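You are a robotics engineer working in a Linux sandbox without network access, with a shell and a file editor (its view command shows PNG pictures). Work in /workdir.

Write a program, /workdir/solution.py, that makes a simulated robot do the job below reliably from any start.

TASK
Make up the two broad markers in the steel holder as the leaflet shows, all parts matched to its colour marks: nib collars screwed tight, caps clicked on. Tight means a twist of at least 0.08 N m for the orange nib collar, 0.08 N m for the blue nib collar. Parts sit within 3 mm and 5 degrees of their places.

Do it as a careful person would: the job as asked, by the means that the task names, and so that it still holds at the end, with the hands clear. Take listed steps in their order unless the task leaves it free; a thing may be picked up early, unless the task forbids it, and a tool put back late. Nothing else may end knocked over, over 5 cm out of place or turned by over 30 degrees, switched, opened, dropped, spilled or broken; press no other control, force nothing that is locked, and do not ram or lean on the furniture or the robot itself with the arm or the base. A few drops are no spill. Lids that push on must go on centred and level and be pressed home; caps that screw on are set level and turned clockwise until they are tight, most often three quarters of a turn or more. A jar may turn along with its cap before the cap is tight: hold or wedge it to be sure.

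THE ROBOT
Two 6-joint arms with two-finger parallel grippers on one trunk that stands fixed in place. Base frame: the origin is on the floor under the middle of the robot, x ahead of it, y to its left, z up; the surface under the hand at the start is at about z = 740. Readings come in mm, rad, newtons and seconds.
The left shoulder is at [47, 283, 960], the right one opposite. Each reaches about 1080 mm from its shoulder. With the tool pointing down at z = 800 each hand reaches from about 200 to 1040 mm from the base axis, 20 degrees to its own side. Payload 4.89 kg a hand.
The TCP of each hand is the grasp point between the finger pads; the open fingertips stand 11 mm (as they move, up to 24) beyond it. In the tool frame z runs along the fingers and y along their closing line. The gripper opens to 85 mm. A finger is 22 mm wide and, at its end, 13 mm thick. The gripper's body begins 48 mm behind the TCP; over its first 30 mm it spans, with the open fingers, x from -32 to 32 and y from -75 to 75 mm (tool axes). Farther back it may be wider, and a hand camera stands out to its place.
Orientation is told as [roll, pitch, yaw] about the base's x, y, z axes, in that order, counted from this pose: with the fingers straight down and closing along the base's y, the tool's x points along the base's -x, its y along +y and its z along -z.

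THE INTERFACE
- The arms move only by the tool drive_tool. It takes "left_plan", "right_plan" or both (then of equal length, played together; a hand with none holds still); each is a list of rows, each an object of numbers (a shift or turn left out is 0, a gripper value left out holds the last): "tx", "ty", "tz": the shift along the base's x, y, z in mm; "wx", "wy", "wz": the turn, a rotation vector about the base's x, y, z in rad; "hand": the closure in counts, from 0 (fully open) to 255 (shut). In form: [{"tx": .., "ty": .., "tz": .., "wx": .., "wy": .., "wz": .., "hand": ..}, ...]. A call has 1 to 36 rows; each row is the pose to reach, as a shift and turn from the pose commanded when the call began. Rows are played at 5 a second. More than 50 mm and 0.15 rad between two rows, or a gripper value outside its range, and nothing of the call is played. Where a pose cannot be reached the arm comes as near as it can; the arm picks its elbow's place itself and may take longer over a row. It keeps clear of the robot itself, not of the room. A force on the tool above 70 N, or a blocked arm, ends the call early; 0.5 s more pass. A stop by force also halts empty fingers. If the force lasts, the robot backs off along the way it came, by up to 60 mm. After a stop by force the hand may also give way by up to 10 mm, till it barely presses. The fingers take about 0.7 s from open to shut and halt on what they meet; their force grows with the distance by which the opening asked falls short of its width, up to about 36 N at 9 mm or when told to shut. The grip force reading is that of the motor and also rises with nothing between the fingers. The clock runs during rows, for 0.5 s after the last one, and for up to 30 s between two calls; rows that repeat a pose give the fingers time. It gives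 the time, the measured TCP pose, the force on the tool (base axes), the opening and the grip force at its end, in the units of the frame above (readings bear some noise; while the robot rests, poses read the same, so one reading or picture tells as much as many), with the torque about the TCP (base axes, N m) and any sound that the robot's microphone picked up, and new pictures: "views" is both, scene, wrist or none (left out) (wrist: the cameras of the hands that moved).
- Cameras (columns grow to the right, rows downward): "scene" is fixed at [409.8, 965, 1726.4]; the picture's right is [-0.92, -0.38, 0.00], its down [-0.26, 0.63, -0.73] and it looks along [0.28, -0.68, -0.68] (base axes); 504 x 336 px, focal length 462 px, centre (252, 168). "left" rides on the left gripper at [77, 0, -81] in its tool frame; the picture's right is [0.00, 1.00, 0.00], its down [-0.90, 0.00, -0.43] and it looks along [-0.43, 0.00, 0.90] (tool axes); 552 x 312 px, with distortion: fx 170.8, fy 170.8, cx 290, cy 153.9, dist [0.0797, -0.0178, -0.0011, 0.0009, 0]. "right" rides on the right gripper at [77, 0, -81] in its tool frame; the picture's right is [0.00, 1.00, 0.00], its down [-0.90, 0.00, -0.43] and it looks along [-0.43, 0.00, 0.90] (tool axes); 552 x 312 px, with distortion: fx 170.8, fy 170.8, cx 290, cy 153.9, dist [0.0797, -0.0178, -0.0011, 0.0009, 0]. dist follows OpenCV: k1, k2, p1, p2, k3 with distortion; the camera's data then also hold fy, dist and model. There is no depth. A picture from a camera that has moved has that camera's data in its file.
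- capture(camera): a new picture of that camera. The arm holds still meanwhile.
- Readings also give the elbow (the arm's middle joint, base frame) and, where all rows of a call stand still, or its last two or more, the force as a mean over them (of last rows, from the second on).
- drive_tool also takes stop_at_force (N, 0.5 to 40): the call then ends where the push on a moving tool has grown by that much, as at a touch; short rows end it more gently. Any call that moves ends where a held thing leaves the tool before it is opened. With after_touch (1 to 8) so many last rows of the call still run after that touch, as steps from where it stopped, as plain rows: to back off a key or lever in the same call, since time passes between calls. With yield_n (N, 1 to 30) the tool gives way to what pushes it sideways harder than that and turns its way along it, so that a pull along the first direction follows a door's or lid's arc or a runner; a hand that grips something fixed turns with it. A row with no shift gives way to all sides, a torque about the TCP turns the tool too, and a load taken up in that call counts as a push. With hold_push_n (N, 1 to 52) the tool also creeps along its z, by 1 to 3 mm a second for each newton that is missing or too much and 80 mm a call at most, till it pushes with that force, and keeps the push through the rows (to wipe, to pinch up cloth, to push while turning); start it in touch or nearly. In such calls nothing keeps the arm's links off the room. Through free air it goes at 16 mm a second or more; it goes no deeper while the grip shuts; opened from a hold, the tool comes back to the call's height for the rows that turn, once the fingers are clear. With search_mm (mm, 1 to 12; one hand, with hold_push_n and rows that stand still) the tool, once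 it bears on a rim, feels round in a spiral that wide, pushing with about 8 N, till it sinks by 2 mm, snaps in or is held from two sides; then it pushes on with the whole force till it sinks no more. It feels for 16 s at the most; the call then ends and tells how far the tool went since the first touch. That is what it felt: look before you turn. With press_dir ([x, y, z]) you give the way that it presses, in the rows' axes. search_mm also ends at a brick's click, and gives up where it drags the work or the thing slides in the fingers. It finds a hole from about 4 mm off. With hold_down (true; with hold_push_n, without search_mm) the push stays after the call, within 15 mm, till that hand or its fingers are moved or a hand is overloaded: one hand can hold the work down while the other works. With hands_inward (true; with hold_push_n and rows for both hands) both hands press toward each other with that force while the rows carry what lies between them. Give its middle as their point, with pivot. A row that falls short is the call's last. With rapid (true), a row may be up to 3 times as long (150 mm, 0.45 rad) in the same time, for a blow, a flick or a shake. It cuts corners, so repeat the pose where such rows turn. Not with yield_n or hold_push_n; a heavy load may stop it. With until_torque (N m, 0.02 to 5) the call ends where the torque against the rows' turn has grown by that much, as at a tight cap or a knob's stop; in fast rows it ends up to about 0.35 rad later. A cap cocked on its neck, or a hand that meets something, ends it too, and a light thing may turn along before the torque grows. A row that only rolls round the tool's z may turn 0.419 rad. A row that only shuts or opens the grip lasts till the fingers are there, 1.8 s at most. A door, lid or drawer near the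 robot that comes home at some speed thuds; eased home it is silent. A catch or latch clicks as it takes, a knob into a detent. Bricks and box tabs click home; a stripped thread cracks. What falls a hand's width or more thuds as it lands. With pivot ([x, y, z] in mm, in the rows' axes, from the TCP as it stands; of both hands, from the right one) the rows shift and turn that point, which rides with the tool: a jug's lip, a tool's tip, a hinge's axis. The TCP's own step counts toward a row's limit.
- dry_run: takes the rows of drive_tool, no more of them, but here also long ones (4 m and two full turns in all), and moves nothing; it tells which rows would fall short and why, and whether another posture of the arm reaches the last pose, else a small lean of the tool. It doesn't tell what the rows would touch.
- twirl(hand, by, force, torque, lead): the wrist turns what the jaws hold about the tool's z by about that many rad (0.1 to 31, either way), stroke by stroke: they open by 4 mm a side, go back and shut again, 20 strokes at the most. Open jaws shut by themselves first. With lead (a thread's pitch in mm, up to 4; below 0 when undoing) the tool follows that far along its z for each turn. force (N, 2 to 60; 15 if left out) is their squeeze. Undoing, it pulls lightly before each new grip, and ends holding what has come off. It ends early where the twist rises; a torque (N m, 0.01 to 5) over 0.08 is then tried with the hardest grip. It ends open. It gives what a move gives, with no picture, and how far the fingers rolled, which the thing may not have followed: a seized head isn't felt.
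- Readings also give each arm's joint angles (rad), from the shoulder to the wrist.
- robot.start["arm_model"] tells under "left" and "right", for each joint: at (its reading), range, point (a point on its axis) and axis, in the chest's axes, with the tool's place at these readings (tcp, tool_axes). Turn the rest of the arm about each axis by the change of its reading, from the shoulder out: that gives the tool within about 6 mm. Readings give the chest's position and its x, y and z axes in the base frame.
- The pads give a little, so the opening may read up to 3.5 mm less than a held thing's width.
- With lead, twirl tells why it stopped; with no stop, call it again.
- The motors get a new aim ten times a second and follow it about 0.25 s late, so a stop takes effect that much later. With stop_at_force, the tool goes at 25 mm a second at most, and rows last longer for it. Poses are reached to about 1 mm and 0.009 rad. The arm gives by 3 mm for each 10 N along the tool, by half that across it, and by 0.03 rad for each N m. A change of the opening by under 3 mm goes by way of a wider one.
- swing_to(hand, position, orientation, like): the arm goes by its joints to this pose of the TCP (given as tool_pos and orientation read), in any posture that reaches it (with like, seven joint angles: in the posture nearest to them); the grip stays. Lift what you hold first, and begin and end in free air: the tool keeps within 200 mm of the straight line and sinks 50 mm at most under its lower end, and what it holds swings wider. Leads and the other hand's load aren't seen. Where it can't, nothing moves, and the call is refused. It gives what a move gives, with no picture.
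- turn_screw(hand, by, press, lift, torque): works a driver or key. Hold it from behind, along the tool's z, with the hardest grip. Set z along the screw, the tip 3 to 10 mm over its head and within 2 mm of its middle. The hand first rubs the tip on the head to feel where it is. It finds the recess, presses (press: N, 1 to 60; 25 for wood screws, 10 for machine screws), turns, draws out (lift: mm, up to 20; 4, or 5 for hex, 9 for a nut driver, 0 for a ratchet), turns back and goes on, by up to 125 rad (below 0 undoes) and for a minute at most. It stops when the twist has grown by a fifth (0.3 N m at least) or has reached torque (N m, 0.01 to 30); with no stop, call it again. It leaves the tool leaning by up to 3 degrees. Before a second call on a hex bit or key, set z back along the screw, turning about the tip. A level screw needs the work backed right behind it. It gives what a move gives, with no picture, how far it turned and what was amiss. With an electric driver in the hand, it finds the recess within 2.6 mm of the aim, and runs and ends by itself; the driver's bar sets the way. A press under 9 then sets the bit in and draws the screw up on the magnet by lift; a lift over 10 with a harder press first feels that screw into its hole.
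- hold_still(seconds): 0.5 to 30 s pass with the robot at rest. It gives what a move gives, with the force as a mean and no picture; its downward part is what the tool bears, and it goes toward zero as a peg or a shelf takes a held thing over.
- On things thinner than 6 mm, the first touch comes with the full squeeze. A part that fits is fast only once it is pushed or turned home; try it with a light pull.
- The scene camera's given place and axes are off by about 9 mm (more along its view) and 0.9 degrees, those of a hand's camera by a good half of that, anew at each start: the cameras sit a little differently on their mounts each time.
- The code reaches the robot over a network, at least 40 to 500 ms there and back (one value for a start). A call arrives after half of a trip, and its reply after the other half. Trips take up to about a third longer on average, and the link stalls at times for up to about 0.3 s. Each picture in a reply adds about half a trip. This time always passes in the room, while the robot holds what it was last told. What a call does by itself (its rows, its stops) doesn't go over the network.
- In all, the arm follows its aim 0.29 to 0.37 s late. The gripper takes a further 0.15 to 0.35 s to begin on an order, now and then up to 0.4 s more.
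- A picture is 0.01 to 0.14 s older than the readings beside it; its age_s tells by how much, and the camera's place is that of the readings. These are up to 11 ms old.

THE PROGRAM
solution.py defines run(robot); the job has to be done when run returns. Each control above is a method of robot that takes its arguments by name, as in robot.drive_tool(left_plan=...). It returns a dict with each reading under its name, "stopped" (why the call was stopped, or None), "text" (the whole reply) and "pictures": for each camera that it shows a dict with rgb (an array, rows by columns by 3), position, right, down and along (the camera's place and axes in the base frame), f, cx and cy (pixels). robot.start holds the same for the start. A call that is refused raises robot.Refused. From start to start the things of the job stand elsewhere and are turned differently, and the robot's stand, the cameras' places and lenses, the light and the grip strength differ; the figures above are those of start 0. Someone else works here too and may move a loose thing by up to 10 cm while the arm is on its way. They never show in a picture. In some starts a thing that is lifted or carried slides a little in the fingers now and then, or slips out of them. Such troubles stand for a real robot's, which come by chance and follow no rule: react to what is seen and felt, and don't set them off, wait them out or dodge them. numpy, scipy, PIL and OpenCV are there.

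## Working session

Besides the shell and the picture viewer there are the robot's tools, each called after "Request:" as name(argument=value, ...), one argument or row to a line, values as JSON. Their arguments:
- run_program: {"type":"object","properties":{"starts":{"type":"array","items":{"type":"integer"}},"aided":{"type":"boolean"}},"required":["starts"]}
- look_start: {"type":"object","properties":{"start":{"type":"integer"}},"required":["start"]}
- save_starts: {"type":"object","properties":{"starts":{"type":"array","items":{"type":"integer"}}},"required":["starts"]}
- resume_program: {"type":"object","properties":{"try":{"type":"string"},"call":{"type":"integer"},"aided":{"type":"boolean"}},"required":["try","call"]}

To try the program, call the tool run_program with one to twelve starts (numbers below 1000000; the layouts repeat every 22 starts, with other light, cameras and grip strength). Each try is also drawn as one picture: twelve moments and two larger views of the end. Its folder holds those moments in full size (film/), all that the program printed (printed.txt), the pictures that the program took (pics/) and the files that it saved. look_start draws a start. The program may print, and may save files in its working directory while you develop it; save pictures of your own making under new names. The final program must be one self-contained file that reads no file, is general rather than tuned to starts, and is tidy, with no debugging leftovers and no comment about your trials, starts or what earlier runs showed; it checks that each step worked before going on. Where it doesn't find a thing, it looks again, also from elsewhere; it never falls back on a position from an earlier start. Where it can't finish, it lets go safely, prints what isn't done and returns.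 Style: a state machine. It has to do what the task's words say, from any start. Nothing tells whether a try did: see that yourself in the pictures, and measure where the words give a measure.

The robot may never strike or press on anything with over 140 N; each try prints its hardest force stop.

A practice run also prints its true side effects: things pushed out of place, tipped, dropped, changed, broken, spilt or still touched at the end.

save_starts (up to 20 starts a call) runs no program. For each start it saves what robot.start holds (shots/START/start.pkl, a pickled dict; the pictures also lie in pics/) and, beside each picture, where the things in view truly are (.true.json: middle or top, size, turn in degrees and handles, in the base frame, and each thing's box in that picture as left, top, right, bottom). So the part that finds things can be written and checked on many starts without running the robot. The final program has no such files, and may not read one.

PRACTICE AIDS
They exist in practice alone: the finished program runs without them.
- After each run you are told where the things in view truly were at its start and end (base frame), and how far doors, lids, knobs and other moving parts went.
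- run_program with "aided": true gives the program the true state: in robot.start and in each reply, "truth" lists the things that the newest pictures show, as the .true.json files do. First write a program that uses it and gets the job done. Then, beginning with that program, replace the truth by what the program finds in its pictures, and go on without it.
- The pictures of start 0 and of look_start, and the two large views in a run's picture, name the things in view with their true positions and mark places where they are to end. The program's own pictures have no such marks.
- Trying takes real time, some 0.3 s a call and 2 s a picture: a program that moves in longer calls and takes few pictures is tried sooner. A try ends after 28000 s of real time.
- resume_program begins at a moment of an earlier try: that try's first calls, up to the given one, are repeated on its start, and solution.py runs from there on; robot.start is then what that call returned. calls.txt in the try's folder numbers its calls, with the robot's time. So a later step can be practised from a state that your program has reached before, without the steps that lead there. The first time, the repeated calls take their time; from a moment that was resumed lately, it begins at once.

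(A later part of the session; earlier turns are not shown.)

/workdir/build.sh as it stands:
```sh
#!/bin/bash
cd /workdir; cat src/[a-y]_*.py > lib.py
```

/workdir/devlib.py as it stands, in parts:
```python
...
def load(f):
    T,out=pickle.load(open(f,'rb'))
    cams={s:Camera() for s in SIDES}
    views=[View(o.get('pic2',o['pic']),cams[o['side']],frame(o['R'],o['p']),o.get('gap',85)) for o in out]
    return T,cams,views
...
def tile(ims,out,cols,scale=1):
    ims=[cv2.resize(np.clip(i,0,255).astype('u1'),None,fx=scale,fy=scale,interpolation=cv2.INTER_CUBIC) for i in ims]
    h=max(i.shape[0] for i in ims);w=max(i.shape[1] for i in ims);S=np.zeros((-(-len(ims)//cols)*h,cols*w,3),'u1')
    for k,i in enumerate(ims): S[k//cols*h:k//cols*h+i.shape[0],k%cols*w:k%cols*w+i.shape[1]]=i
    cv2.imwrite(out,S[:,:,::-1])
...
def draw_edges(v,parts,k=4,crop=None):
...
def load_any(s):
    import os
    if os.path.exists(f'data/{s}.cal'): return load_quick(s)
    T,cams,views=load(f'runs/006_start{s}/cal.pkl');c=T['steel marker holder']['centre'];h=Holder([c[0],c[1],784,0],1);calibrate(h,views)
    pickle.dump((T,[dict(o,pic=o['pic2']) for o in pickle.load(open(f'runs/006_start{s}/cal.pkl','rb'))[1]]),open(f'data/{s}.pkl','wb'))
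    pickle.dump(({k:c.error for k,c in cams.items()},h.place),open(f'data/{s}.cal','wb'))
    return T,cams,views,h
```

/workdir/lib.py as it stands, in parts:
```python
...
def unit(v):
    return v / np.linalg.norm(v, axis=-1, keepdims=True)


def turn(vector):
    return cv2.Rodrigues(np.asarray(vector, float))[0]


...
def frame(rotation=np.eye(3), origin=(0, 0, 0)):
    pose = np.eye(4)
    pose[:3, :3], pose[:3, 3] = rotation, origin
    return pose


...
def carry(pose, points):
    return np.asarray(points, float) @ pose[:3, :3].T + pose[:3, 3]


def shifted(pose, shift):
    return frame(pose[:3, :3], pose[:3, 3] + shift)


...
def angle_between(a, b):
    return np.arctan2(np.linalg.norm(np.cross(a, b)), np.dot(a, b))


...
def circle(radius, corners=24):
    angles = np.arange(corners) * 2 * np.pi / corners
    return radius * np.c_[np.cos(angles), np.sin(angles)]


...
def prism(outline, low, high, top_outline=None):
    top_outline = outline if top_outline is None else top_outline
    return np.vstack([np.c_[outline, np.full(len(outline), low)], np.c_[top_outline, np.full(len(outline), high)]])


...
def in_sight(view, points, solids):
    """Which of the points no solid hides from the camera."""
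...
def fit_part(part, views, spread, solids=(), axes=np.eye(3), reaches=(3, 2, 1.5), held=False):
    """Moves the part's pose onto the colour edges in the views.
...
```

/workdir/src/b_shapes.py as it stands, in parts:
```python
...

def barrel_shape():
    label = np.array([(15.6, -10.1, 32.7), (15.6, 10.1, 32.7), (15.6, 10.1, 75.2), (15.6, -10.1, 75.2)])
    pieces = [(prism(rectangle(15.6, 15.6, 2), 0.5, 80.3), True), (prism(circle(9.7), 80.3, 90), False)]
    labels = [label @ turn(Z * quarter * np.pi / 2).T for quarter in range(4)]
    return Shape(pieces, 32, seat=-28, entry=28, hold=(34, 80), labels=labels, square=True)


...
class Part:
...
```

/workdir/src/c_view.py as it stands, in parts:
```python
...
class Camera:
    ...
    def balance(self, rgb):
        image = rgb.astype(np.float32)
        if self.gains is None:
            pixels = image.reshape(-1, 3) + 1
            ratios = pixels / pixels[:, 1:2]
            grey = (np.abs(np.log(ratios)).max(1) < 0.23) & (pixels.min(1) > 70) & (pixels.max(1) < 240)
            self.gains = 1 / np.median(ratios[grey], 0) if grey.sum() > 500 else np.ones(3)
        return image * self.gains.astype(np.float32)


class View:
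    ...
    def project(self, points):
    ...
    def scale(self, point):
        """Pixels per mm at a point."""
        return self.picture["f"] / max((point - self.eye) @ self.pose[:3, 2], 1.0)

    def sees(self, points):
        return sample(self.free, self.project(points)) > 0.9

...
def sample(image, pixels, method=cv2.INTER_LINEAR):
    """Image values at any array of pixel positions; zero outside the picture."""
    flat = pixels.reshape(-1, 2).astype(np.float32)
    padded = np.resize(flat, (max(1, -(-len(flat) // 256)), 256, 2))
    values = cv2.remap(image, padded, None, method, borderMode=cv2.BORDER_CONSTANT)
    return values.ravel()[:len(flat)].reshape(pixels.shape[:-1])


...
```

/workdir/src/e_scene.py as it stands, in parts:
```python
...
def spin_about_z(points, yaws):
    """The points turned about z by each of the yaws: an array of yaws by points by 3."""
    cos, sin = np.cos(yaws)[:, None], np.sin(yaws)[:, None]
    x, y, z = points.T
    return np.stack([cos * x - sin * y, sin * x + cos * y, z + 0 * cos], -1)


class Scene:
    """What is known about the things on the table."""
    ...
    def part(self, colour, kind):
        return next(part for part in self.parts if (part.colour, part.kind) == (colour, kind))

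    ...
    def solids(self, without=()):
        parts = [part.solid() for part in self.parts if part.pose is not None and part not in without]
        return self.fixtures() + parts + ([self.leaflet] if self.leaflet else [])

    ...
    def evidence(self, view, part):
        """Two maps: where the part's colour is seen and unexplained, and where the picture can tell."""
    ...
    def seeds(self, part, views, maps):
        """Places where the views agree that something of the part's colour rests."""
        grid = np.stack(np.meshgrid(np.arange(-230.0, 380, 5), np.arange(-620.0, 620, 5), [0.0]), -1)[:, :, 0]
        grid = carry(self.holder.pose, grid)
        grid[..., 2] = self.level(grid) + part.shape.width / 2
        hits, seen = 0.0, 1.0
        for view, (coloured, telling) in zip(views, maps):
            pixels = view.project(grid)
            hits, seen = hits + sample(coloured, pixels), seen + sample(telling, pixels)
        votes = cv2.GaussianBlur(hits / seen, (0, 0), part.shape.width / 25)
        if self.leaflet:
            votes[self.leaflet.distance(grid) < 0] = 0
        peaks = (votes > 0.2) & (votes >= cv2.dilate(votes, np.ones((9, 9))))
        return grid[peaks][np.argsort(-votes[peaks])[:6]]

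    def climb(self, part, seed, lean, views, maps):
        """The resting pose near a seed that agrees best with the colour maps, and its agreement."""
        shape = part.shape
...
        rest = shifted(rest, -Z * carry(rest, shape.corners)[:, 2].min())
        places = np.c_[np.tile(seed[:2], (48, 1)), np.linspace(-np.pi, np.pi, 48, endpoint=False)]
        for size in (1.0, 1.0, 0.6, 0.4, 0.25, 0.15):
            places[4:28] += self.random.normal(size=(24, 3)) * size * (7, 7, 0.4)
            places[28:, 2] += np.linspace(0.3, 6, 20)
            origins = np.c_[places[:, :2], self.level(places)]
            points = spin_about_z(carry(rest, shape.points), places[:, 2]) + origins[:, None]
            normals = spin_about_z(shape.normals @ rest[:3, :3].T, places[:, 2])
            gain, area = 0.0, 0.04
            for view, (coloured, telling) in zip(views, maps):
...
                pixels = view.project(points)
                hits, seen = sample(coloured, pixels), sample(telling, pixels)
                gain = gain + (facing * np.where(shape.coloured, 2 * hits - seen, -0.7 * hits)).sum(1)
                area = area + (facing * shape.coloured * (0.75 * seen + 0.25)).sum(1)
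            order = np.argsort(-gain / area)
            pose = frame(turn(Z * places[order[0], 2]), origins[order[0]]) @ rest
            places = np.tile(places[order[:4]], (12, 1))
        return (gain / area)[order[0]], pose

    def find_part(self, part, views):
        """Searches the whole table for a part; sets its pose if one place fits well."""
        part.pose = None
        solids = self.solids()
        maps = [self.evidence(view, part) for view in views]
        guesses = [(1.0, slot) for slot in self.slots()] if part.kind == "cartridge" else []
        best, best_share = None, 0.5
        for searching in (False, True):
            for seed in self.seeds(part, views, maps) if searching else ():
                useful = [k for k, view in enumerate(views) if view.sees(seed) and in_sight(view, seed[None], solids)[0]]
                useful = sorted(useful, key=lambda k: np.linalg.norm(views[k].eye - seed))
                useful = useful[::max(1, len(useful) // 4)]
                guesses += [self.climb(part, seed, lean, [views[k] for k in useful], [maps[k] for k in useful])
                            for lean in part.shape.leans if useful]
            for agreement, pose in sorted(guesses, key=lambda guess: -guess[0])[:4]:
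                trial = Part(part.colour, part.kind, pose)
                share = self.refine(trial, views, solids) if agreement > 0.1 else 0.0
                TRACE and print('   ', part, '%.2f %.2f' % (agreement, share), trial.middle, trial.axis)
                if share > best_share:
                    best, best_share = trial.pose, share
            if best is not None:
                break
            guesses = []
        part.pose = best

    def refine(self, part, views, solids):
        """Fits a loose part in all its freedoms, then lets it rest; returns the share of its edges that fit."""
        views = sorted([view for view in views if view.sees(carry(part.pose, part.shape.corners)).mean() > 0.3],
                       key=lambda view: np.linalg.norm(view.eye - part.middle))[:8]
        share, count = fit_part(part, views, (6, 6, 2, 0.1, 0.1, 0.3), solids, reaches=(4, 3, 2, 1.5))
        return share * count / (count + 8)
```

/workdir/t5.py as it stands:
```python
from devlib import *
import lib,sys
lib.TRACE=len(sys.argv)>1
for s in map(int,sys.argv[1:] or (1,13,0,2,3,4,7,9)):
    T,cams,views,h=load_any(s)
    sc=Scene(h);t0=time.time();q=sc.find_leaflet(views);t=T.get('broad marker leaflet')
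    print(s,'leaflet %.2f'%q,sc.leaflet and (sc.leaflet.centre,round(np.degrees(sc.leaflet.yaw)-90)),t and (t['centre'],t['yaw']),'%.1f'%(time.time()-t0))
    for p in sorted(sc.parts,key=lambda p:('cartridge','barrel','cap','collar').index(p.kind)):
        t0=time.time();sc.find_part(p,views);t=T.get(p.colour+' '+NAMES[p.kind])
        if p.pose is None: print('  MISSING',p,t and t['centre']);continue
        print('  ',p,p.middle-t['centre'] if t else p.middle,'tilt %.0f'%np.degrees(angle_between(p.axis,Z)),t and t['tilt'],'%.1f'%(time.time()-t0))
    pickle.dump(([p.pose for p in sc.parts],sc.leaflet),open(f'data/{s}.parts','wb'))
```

```bash
cd /workdir && python3 - <<'EOF'
s=open('src/e_scene.py').read()
s=s.replace('''                useful = sorted(useful, key=lambda k: np.linalg.norm(views[k].eye - seed))
                useful = useful[::max(1, len(useful) // 4)]
''','''                useful = sorted(useful, key=lambda k: np.linalg.norm(views[k].eye - seed))[:10]
''').replace("[np.argsort(-votes[peaks])[:6]]","[np.argsort(-votes[peaks])[:4]]")
a=s.index("    def refine(")
s=s[:a]+'''    def rested(self, part):
        """The resting pose on a level surface that is nearest to the part's pose."""
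        shape, axis = part.shape, part.axis
        lean = min([*shape.leans, np.pi], key=lambda lean: abs(lean - angle_between(axis, Z)))
        rotation = turn(Z * np.arctan2(axis[1], axis[0])) @ turn(Y * lean)
        if not (shape.square and 0 < lean < np.pi):
            rotation = rotation @ turn(Z * np.arctan2(*(part.pose[:3, 0] @ rotation)[1::-1]))
        pose = frame(rotation, part.middle - rotation @ shape.middle)
        corners = carry(pose, shape.corners if lean == np.pi else shape.pieces[0][0])
        drops = self.level(corners) - corners[:, 2].min()
        return shifted(pose, Z * drops[np.abs(drops).argmin()])

    def refine(self, part, views, solids):
        """Fits a loose part, resting level if that fits as well; returns the share of its edges that fit."""
        views = sorted([view for view in views if view.sees(carry(part.pose, part.shape.corners)).mean() > 0.3],
                       key=lambda view: np.linalg.norm(view.eye - part.middle))[:8]
        share, count = fit_part(part, views, (6, 6, 2, 0.1, 0.1, 0.3), solids, reaches=(4, 3, 2, 1.5))
        level = Part(part.colour, part.kind, self.rested(part))
        level_share, _ = fit_part(level, views, (4, 4, 0.1, 0, 0, 0.2), solids)
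        if level_share > share - 0.08:
            part.pose, share = level.pose, level_share
        return share * count / (count + 8)
'''
s=s.replace('''                share = self.refine(trial, views, solids) if agreement > 0.1 else 0.0
''','''                share = self.refine(trial, views, solids) if agreement > 0.1 else 0.0
''')
open('src/e_scene.py','w').write(s)
EOF
./build.sh; python3 t5.py | grep -E "collar|cap|MISS" | awk '{printf "%s;", $0} NR%2==0{print ""}'
cat > t6.py <<'EOF'
from devlib import *
ims=[]
for s in (2,3,7,13,4):
    T,cams,views,h=load_any(s);sc=Scene(h);poses,sc.leaflet=pickle.load(open(f'data/{s}.parts','rb'))
    for p,q in zip(sc.parts,poses): p.pose=q
    for p in sc.parts:
        if p.kind!='cap' or (p.standing and s!=4): continue
        for end,sg in ((0,-1),(37,1)):
            c=carry(p.pose,(0,0,end));row=[]
            vs=[v for v in views if v.sees(c) and unit(v.eye-c)@p.axis*sg>0.2 and in_sight(v,c[None],sc.solids([p]))[0]]
            vs=sorted(vs,key=lambda v:-(unit(v.eye-c)@p.axis*sg)*v.scale(c))[:4]
            for v in vs:
                g=v.image.max(2)
                rings=[sample(g,v.project(carry(p.pose,np.c_[circle(r),np.full(24,end)]))) for r in (2,5,8,11,13)]
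                side=carry(p.pose,np.c_[circle(14.7),np.full(24,18.)]);vis=((side-p.middle)*unit(v.eye-side)).sum(1)>5
                sd=sample(g,v.project(side))[vis]
                print(s,p,end,'cos %.2f sc %.2f'%(unit(v.eye-c)@p.axis*sg,v.scale(c)),[int(r.mean()) for r in rings],'min',int(np.min(rings[:3])),'max',int(np.max(rings[:3])),'side',sd.max().round() if len(sd) else None)
                row.append(cv2.getRectSubPix(np.clip(v.image,0,255).astype('u1'),(56,56),tuple(map(float,v.project(p.middle)))))
            ims+=row+[np.zeros((56,56,3))]*(4-len(row))
tile(ims,'tmp/a.png',8,3.5)
EOF
python3 t6.py
```

```text
   orange cap [-0.4  -1.25  0.03] tilt 0 0 2.1;   blue cap [ 0.34 -0.84  0.01] tilt 0 0 2.2;
   orange collar [ 0.03 -1.09 -0.15] tilt 0 0 3.1;   blue collar [-0.46 -1.19 -0.18] tilt 0 0 2.2;
   orange cap [-0.09 -1.1  -0.08] tilt 0 0 2.7;   blue cap [ 0.55  1.25 -0.65] tilt 90 89 1.5;
   orange collar [-0.01 -0.86 -0.28] tilt 0 0 2.3;   blue collar [ 0.17 -1.31 -0.31] tilt 0 0 1.4;
   orange cap [-0.14  0.79 -0.26] tilt 0 0 1.8;   blue cap [-1.25  1.17 -0.26] tilt 0 0 1.1;
   orange collar [-0.21  2.12 -0.48] tilt 0 0 1.1;   blue collar [-0.6   0.74 -0.48] tilt 0 0 1.2;
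   orange cap [-0.04  0.02  1.01] tilt 90 90 1.5;   blue cap [0.54 0.34 0.43] tilt 0 0 1.6;
   orange collar [0.17 0.05 0.22] tilt 0 0 1.4;   blue collar [ 0.48 -0.22  0.27] tilt 0 0 1.5;
   orange cap [0.28 0.22 0.19] tilt 0 0 1.6;   blue cap [ 0.63 -1.1  -0.34] tilt 90 90 1.5;
   orange collar [-0.39  0.48  0.01] tilt 0 0 1.3;   blue collar [ 0.13  0.08 -0.05] tilt 0 0 1.3;
   orange cap [ 0.31 -0.43 -0.07] tilt 0 0 1.8;   blue cap [-0.19 -0.14 -0.04] tilt 0 0 1.5;
   orange collar [-1.16 -1.3  -0.07] tilt 96 90 1.5;   blue collar [ 0.03 -0.72 -0.22] tilt 0 0 1.4;
   orange cap [-0.27 -0.21 -0.54] tilt 0 0 1.6;   blue cap [-0.18 -0.08 -1.1 ] tilt 90 89 2.0;
   orange collar [-0.58 -0.16 -0.77] tilt 0 0 1.3;   blue collar [ 0.31 -2.45 -0.93] tilt 111 111 1.5;
   orange cap [-0.87 -0.74 -0.22] tilt 0 0 1.8;   blue cap [-0.19  1.58 -0.2 ] tilt 0 0 1.7;
   orange collar [ 9.09  4.83 -0.59] tilt 111 111 1.6;   blue collar [-0.27 -1.07 -0.46] tilt 0 0 2.4;
2 orange cap 0 cos 0.47 sc 1.07 [59, 61, 45, 39, 46] min 0 max 76 side 203.0
2 orange cap 0 cos 0.52 sc 0.66 [59, 59, 56, 67, 78] min 49 max 65 side 209.0
2 orange cap 0 cos 0.39 sc 0.83 [57, 58, 57, 65, 78] min 49 max 64 side 211.0
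2 orange cap 0 cos 0.46 sc 0.61 [73, 68, 65, 76, 88] min 57 max 76 side 237.0
3 blue cap 0 cos 0.73 sc 0.51 [89, 101, 108, 124, 136] min 35 max 213 side 185.0
3 blue cap 0 cos 0.41 sc 0.80 [80, 79, 73, 86, 107] min 38 max 101 side 189.0
3 blue cap 0 cos 0.64 sc 0.40 [53, 54, 58, 70, 82] min 43 max 73 side 153.0
3 blue cap 0 cos 0.46 sc 0.48 [50, 53, 64, 89, 107] min 36 max 81 side 168.0
7 blue cap 0 cos 0.75 sc 0.67 [53, 58, 62, 77, 98] min 46 max 86 side 215.0
7 blue cap 0 cos 0.69 sc 0.68 [52, 58, 58, 66, 85] min 42 max 82 side 198.0
7 blue cap 0 cos 0.68 sc 0.66 [51, 57, 57, 72, 94] min 42 max 86 side 190.0
7 blue cap 0 cos 0.66 sc 0.65 [58, 60, 57, 57, 75] min 44 max 74 side 165.0
13 blue cap 0 cos 0.75 sc 0.80 [62, 61, 68, 93, 108] min 53 max 91 side 223.0
13 blue cap 0 cos 0.70 sc 0.67 [47, 50, 61, 82, 96] min 42 max 94 side 213.0
13 blue cap 0 cos 0.67 sc 0.62 [49, 51, 56, 63, 75] min 42 max 65 side 171.0
13 blue cap 0 cos 0.67 sc 0.62 [47, 50, 58, 79, 96] min 38 max 81 side 216.0
4 orange cap 37 cos 0.74 sc 0.95 [207, 207, 207, 207, 203] min 204 max 210 side 147.0
4 orange cap 37 cos 0.81 sc 0.52 [183, 184, 183, 177, 167] min 178 max 188 side 124.0
4 orange cap 37 cos 0.72 sc 0.50 [215, 215, 215, 209, 199] min 210 max 218 side 147.0
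4 orange cap 37 cos 0.55 sc 0.63 [158, 159, 158, 154, 147] min 155 max 161 side 96.0
4 blue cap 37 cos 0.92 sc 1.06 [176, 176, 175, 146, 133] min 168 max 183 side None
4 blue cap 37 cos 0.92 sc 1.05 [191, 191, 186, 148, 135] min 102 max 197 side None
4 blue cap 37 cos 0.96 sc 0.72 [213, 139, 127, 113, 105] min 0 max 216 side None
4 blue cap 37 cos 0.83 sc 0.81 [202, 202, 202, 201, 188] min 196 max 208 side 72.0
```

View /workdir/tmp/a.png

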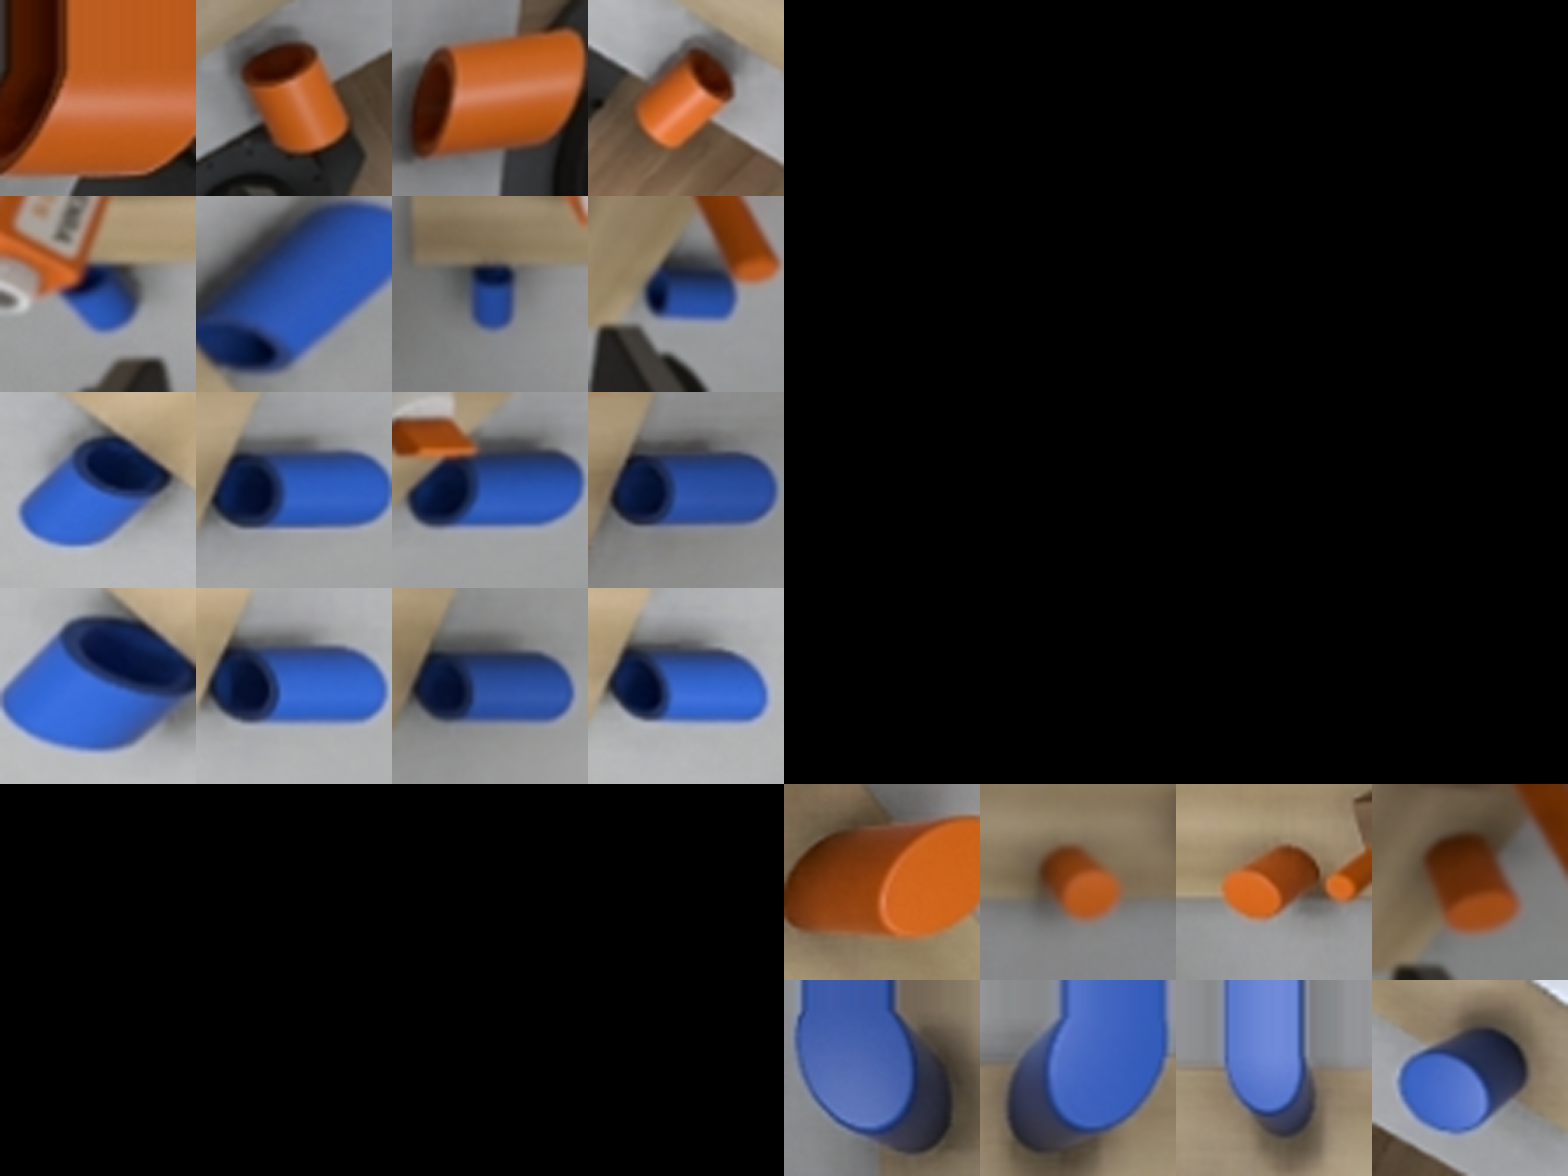

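```bash
cd /workdir && python3 t5.py 9 | grep "orange collar"; cat > t6.py <<'EOF'
from devlib import *
ims=[]
s=9
T,cams,views,h=load_any(s);sc=Scene(h);poses,sc.leaflet=pickle.load(open(f'data/{s}.parts','rb'))
for p,q in zip(sc.parts,poses): p.pose=q
p=sc.part('orange','collar');m=p.middle
vs=sorted([v for v in views if v.sees(m)],key=lambda v:np.linalg.norm(v.eye-m))[:6]
ims+=[draw_edges(v,[p],4,(m,280)) for v in vs]
R=turn(Z*np.radians(130))@turn(Y*np.radians(111));p.pose=frame(R,np.array([877,272,753])-R@p.shape.middle)
print(sc.refine(p,views,sc.solids([p])),p.middle,p.axis)
ims+=[draw_edges(v,[p],4,(m,280)) for v in vs]
tile(ims,'tmp/a.png',6)
EOF
python3 t6.py
```

```text
    orange collar 0.61 0.53 [886.09 276.83 752.41] [ 0.    0.93 -0.36]
    orange collar 0.52 0.42 [896.93 269.58 754.26] [0.77 0.64 0.  ]
    orange collar 0.08 0.00 [891.29 272.13 766.55] [0. 0. 1.]
    orange collar -0.44 0.00 [679.01  13.06 771.29] [-0.93 -0.03 -0.36]
   orange collar [ 9.09  4.83 -0.59] tilt 111 111 1.6
0.8215585443037975 [878.6  273.87 752.46] [-0.43  0.83 -0.36]
```

View /workdir/tmp/a.png

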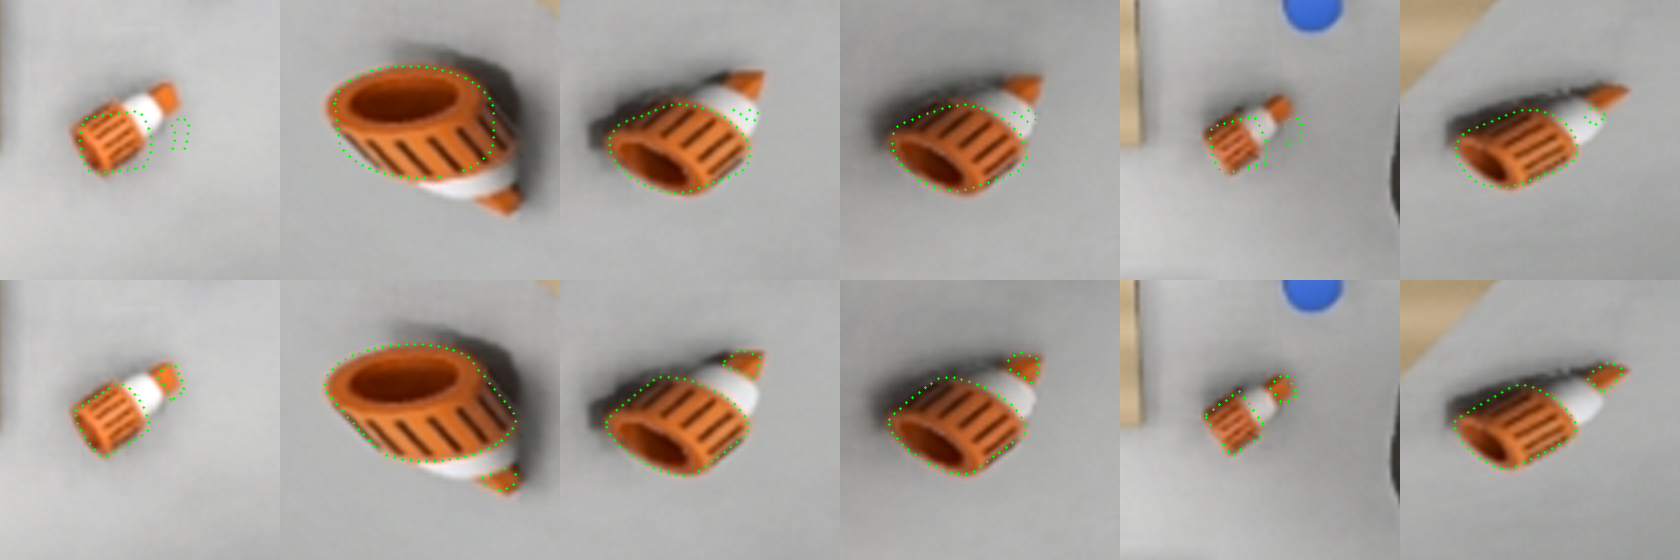

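```bash
cd /workdir && python3 - <<'EOF'
s=open('src/e_scene.py').read()
s=s.replace('''            normals = spin_about_z(shape.normals @ rest[:3, :3].T, places[:, 2])
''','''            axes = spin_about_z(rest[:3, :3].T, places[:, 2])
''').replace('''                facing = np.maximum((normals * unit(view.eye - origins)[:, None]).sum(2), 0) * shape.weights
''','''                facing = shape.exposure((axes * unit(view.eye - origins)[:, None]).sum(2))
''').replace("best, best_share = None, 0.5","best, best_share = None, 0.55")
open('src/e_scene.py','w').write(s)
s=open('src/b_shapes.py').read()
s=s.replace('''

def barrel_shape''','''
    def exposure(self, directions):
        """How much each surface point counts when seen from each of the directions."""
        above = self.points[:, 2] - self.pieces[0][0][-1, 2]
        slopes = directions[:, None, :2] / np.maximum(-directions[:, None, 2:], 1e-3)
        hidden = (above > 0) & (np.linalg.norm(self.points[:, :2] + slopes * above[:, None], axis=2) < self.width / 2)
        return np.maximum(directions @ self.normals.T, 0) * self.weights * ~hidden


def barrel_shape''')
open('src/b_shapes.py','w').write(s)
EOF
./build.sh; python3 t5.py 9 4 7 2| grep -E "collar" | grep -v " 0.00 \["
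```

```text
    orange collar 0.62 0.71 [894.85 264.97 753.41] [ 0.81  0.37 -0.45]
    orange collar 0.52 0.42 [896.93 269.58 754.26] [0.77 0.64 0.  ]
   orange collar [17.85 -7.03  0.41] tilt 117 111 1.9
    blue collar 0.79 0.88 [ 801.73 -304.07  766.54] [0. 0. 1.]
    blue collar 0.17 0.21 [ 806.68 -318.03  754.23] [-0.14  0.99  0.  ]
    blue collar 0.11 0.37 [ 806.02 -316.02  754.24] [ 0.33 -0.94  0.  ]
   blue collar [-0.27 -1.07 -0.46] tilt 0 0 2.3
    orange collar 0.61 0.80 [710.83 360.67 754.45] [0.13 0.99 0.  ]
    orange collar 0.57 0.85 [710.84 359.7  754.93] [ 0.1   0.99 -0.11]
    orange collar 0.11 0.31 [708.07 349.28 766.76] [0. 0. 1.]
   orange collar [-1.16 -1.3  -0.07] tilt 96 90 1.5
    blue collar 0.48 0.75 [932.03 136.28 774.78] [0. 0. 1.]
   blue collar [ 0.03 -0.72 -0.22] tilt 0 0 1.6
    orange collar 0.69 0.90 [795.42  85.84 774.23] [0. 0. 1.]
   orange collar [-0.58 -0.16 -0.77] tilt 0 0 1.5
    blue collar 0.72 0.79 [1009.27 -227.64  752.07] [ 0.91 -0.19 -0.36]
    blue collar 0.53 0.79 [1009.28 -227.91  752.07] [ 0.91 -0.2  -0.36]
   blue collar [ 0.27 -2.64 -0.93] tilt 111 111 1.6
    orange collar 0.54 0.85 [750.17 137.05 775.22] [0. 0. 1.]
   orange collar [0.17 0.05 0.22] tilt 0 0 1.5
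    blue collar 0.70 0.87 [787.48 -39.22 775.27] [0. 0. 1.]
   blue collar [ 0.48 -0.22  0.27] tilt 0 0 1.6
```

```bash
cd /workdir && python3 - <<'EOF'
import pickle,numpy as np
np.set_printoptions(precision=3,suppress=True,linewidth=200)
s=pickle.load(open('shots/0/start.pkl','rb'))
print(s.keys())
for side in ('left','right'):
    m=s['arm_model'][side]
    for k,v in m.items(): print(side,k,np.array(v).tolist())
for k in (1,2,3,11):
    s=pickle.load(open(f'shots/{k}/start.pkl','rb'));print(s['chest position'],s['chest axes'],s['left_tool_pos'],s['right_tool_pos'],s['left_orientation'])
EOF
```

```text
dict_keys(['stopped', 'text', 'clock', 'left_tool_pos', 'left_orientation', 'left_force', 'left_moment', 'left_finger_gap', 'left_gripper_force', 'left_joint angles', 'left_elbow', 'right_tool_pos', 'right_orientation', 'right_force', 'right_moment', 'right_finger_gap', 'right_gripper_force', 'right_joint angles', 'right_elbow', 'chest position', 'chest axes', 'pictures', 'arm_model'])
left at [0.0939, -0.06981, 0.0, 1.76174, 1.69192, 1.5708, 0.09338]
left range [[-2.96706, 2.96706], [-1.65806, 1.95477], [0.0, 0.0], [0.03491, 2.86234], [-1.15192, 4.76475], [-2.96706, 2.96706], [-3.05433, 3.05433]]
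left point [[60.0, 420.0, 0.0], [47.1, 282.6, 0.0], [47.1, 282.6, 0.0], [29.9, 415.8, 424.0], [417.3, 379.3, 376.6], [405.4, 252.9, 376.6], [504.9, 243.5, 276.6]]
left axis [[0.0, 0.0, -1.0], [0.0938, 0.9956, 0.0], [0.0, 0.0, 0.0], [0.0938, 0.9956, 0.0], [-0.0938, -0.9956, 0.0], [0.9956, -0.0938, 0.0], [0.0, 0.0001, 1.0]]
left slides [False, False, False, False, False, False, False]
left tcp [504.9, 243.5, 134.6]
left tool_axes [[-1.0, 0.0005, 0.0], [0.0005, 1.0, -0.0001], [0.0, -0.0001, -1.0]]
right at [0.13648, 0.17139, 0.0, 1.57848, 1.74987, 1.5708, 0.13701]
right range [[-2.96706, 2.96706], [-1.65806, 1.95477], [0.0, 0.0], [0.03491, 2.86234], [-1.15192, 4.76475], [-2.96706, 2.96706], [-3.05433, 3.05433]]
right point [[60.0, -420.0, 0.0], [41.2, -283.3, 0.0], [41.2, -283.3, 0.0], [130.8, -403.2, 418.8], [513.0, -350.7, 349.0], [495.7, -224.9, 349.0], [594.8, -211.3, 249.0]]
right axis [[0.0, 0.0, 1.0], [-0.1361, 0.9907, 0.0], [0.0, 0.0, 0.0], [-0.1361, 0.9907, 0.0], [0.1361, -0.9907, 0.0], [-0.9907, -0.1361, -0.0001], [0.0001, 0.0, -1.0]]
right slides [False, False, False, False, False, False, False]
right tcp [594.8, -211.3, 106.9]
right tool_axes [[-1.0, 0.0004, -0.0001], [0.0004, 1.0, 0.0], [0.0001, 0.0, -1.0]]
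[-0.0, -0.0, 959.9] [[1.0, -0.0004, 0.0], [0.0004, 1.0, 0.0], [0.0, 0.0, 1.0]] [620.6, 417.1, 1052.6] [603.7, -183.8, 1050.8] [0.0, 0.0, 0.0]
[-0.0, 0.0, 960.0] [[1.0, -0.0004, 0.0], [0.0004, 1.0, 0.0], [0.0, 0.0, 1.0]] [692.3, 329.4, 1014.2] [528.9, -185.2, 1039.0] [0.0, 0.0, 0.0]
[0.0, -0.2, 960.0] [[1.0, -0.0004, 0.0], [0.0004, 1.0, 0.0], [0.0, 0.0, 1.0]] [527.4, 190.2, 1064.1] [693.6, -350.4, 999.5] [0.0, 0.0, 0.0]
[-0.0, -0.1, 960.0] [[1.0, -0.0004, 0.0], [0.0004, 1.0, 0.0], [0.0, 0.0, 1.0]] [523.3, 313.1, 1028.1] [533.5, -171.4, 1102.4] [0.0, 0.0, -0.001]
```

```bash
cd /workdir && python3 - <<'EOF'
s=open('src/e_scene.py').read()
s=s.replace("order = np.argsort(-gain / area)","order = np.argsort(-gain)")
open('src/e_scene.py','w').write(s)
EOF
./build.sh; cat > t6.py <<'EOF'
from devlib import *
s=9
T,cams,views,h=load_any(s);sc=Scene(h);poses,sc.leaflet=pickle.load(open(f'data/{s}.parts','rb'))
for p,q in zip(sc.parts,poses): p.pose=q
p=sc.part('orange','collar');p.pose=None
maps=[sc.evidence(v,p) for v in views];seed=sc.seeds(p,views,maps)[0];print(seed)
u=[k for k,v in enumerate(views) if v.sees(seed)]
for i in range(4):
  for lean in p.shape.leans[1:]:
    a,pose=sc.climb(p,seed,lean,[views[k] for k in u],[maps[k] for k in u]);q=Part('orange','collar',pose);print('%.2f'%a,q.middle,q.axis,end=' -> ');print('%.2f'%sc.refine(q,views,sc.solids()),q.middle,q.axis)
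EOF
python3 t6.py
```

```text
[885.81 259.23 754.55]
0.51 [897.68 275.66 754.25] [0.68 0.74 0.  ] -> 0.39 [897.53 268.84 754.27] [0.83 0.56 0.  ]
0.62 [892.9  274.12 754.29] [ 0.55  0.75 -0.36] -> 0.73 [895.1  264.86 753.52] [ 0.82  0.36 -0.44]
0.53 [896.49 277.78 754.25] [0.54 0.84 0.  ] -> 0.39 [896.73 269.82 754.26] [0.76 0.65 0.  ]
0.64 [892.91 274.29 754.29] [ 0.5   0.79 -0.36] -> 0.40 [895.1  270.71 752.41] [ 0.56  0.75 -0.36]
0.53 [895.42 278.58 754.25] [0.5  0.87 0.  ] -> 0.48 [889.84 277.36 752.41] [ 0.16  0.92 -0.36]
0.61 [876.46 273.11 754.29] [-0.46  0.81 -0.36] -> 0.90 [876.88 271.38 754.79] [-0.44  0.83 -0.35]
0.55 [876.27 271.85 754.25] [-0.74  0.67  0.  ] -> 0.89 [876.73 271.37 754.83] [-0.45  0.82 -0.34]
0.66 [876.48 274.1  754.29] [-0.38  0.85 -0.36] -> 0.90 [876.83 271.39 754.79] [-0.44  0.83 -0.35]
```

```bash
cd /workdir && python3 - <<'EOF'
s=open('src/e_scene.py').read()
a=s.index("    def climb(");b=s.index("    def find_part(")
s=s[:a]+'''    def climb(self, part, seed, lean, views, maps):
        """Resting poses near a seed that agree best with the colour maps, each with its agreement."""
        shape, tries = part.shape, 12
        rest = frame(turn(Y * lean)) @ frame(origin=-13 * Z)
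        rest = shifted(rest, -Z * carry(rest, shape.corners)[:, 2].min())
        best = np.array([(*seed[:2], yaw) for yaw in np.arange(8 if lean else 3) * np.pi / 4])
        for size in (1.0, 0.8, 0.6, 0.4, 0.25, 0.15):
            steps = self.random.normal(size=(len(best), tries, 3)) * size * (7, 7, 0.3)
            steps[:, 0] = 0
            places = (best[:, None] + steps).reshape(-1, 3)
            origins = np.c_[places[:, :2], self.level(places)]
            points = spin_about_z(carry(rest, shape.points), places[:, 2]) + origins[:, None]
            axes = spin_about_z(rest[:3, :3].T, places[:, 2])
            gain, area = 0.0, 0.04
            for view, (coloured, telling) in zip(views, maps):
                facing = shape.exposure((axes * unit(view.eye - origins)[:, None]).sum(2))
                pixels = view.project(points)
                hits, seen = sample(coloured, pixels), sample(telling, pixels)
                gain = gain + (facing * np.where(shape.coloured, 2 * hits - seen, -0.7 * hits)).sum(1)
                area = area + (facing * shape.coloured * (0.75 * seen + 0.25)).sum(1)
            winners = np.arange(len(best)) * tries + gain.reshape(-1, tries).argmax(1)
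            best = places[winners]
        winners = winners[np.argsort(-gain[winners])[:3 if lean else 1]]
        return [(gain[k] / area[k], frame(turn(Z * places[k, 2]), origins[k]) @ rest) for k in winners]

'''+s[b:]
s=s.replace('''                guesses += [self.climb(part, seed, lean, [views[k] for k in useful], [maps[k] for k in useful])
                            for lean in part.shape.leans if useful]
''','''                for lean in part.shape.leans if useful else ():
                    guesses += self.climb(part, seed, lean, [views[k] for k in useful], [maps[k] for k in useful])
''').replace("key=lambda guess: -guess[0])[:4]","key=lambda guess: -guess[0])[:7]").replace("[:10]","[:8]").replace("(votes > 0.2)","(votes > max(0.2, 0.4 * votes.max()))")
s=s.replace('''    def rested(''','''    def hollowness(self, cap, views):
        """How dark each end of a cap is against its lit side: foot and top, or None where it isn't seen."""
        shape, solids, ends = cap.shape, self.solids([cap]), []
        side = carry(cap.pose, prism(circle(13), 12, 25))
        for height, outward in ((0, -cap.axis), (shape.height, cap.axis)):
            face, ratios = carry(cap.pose, prism(circle(3, 6), height, height, circle(7, 6))), []
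            for view in views:
                facing = unit(view.eye - face[0]) @ outward
                if facing * view.scale(face[0]) > 0.25 and facing > 0.4 and view.sees(face).all() and in_sight(view, face, solids).all():
                    brightness = view.image.max(2)
                    ratios.append(np.median(sample(brightness, view.project(face)))
                                  / max(np.percentile(sample(brightness * view.mask[cap.colour], view.project(side)), 90), 1))
            ends.append(np.median(ratios) if ratios else None)
        return ends

    def rested(''')
open('src/e_scene.py','w').write(s)
EOF
./build.sh; cat >> t5.py <<'EOF'
    print('   ends',[(p.standing,sc.hollowness(p,views)) for p in sc.parts if p.kind=='cap'])
EOF
python3 t5.py | grep -E "collar|ends|barrel|MISS" | awk '{printf "%s;", $0} NR%5==0{print ""}' | sed 's/np.float32//g;s/np.True_/T/g;s/np.False_/F/g;s/  */ /g'
```

```text
 orange barrel [-0.62 -0.84 -0.47] tilt 0 0 5.0; blue barrel [ 2.06 1.05 -0.68] tilt 0 0 4.9; orange collar [ 0.03 -1.1 -0.14] tilt 0 0 3.4; blue collar [-0.46 -1.19 -0.18] tilt 0 0 2.9; ends [(T, [None, (1.0047064)]), (T, [None, (1.0041711)])];
 orange barrel [ 0.55 -3.19 -0.68] tilt 90 90 5.8; blue barrel [-0.12 -0.23 -0.71] tilt 0 0 5.0; orange collar [-0. -0.85 -0.28] tilt 0 0 2.6; blue collar [ 0.16 -1.31 -0.31] tilt 0 0 1.8; ends [(T, [None, (1.0022085)]), (F, [(0.26129317), None])];
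 orange barrel [ 0.15 0.62 -0.76] tilt 90 90 4.5; blue barrel [-0.18 -0.13 -0.87] tilt 0 0 3.9; orange collar [-0.25 2.15 -0.48] tilt 0 0 1.9; blue collar [-0.57 0.71 -0.48] tilt 0 0 1.7; ends [(T, [None, (0.9998112)]), (T, [None, (0.9893721)])];
 orange barrel [ 0.64 -0.21 -0.17] tilt 0 0 4.3; blue barrel [ 0.02 0.67 -0.12] tilt 0 0 4.4; orange collar [0.17 0.05 0.22] tilt 0 0 1.7; blue collar [ 0.44 -0.19 0.27] tilt 0 0 1.7; ends [(F, [None, (0.29799137)]), (T, [None, (0.9990624)])];
 orange barrel [ 0.02 -0.38 -0.33] tilt 0 0 4.5; blue barrel [ 0.86 1.37 -0.4 ] tilt 90 90 4.6; orange collar [-0.41 0.49 0.01] tilt 0 0 1.5; blue collar [ 0.12 0.12 -0.04] tilt 0 0 1.7; ends [(T, [None, (1.0061586)]), (F, [(0.39583054), None])];
 orange barrel [ 0.17 -0.13 -0.61] tilt 90 90 3.5; blue barrel [ 0.65 0.57 -0.67] tilt 0 0 4.2; orange collar [-1.1 -1.28 0.03] tilt 96 90 2.5; blue collar [ 0.05 -0.68 -0.23] tilt 0 0 1.7; ends [(T, [None, (1.0044949)]), (T, [None, (0.99708796)])];
 orange barrel [ 0.2 -1.15 -1.09] tilt 0 0 5.9; blue barrel [-1.34 0.54 -1.23] tilt 0 0 3.9; orange collar [-0.58 -0.16 -0.77] tilt 0 0 1.7; blue collar [ 0.24 -2.84 -0.93] tilt 111 111 3.0; ends [(T, [None, (0.99929667)]), (F, [(0.25890255), None])];
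 orange barrel [-0.58 -0.56 -0.68] tilt 0 0 1.9; blue barrel [ 1.89 0.25 -0.8 ] tilt 90 90 5.1; orange collar [-0.16 -0.6 1.8 ] tilt 110 111 2.7; blue collar [-0.25 -1.1 -0.46] tilt 0 0 2.4; ends [(T, [None, (1.0241528)]), (T, [None, (1.005607)])];
```

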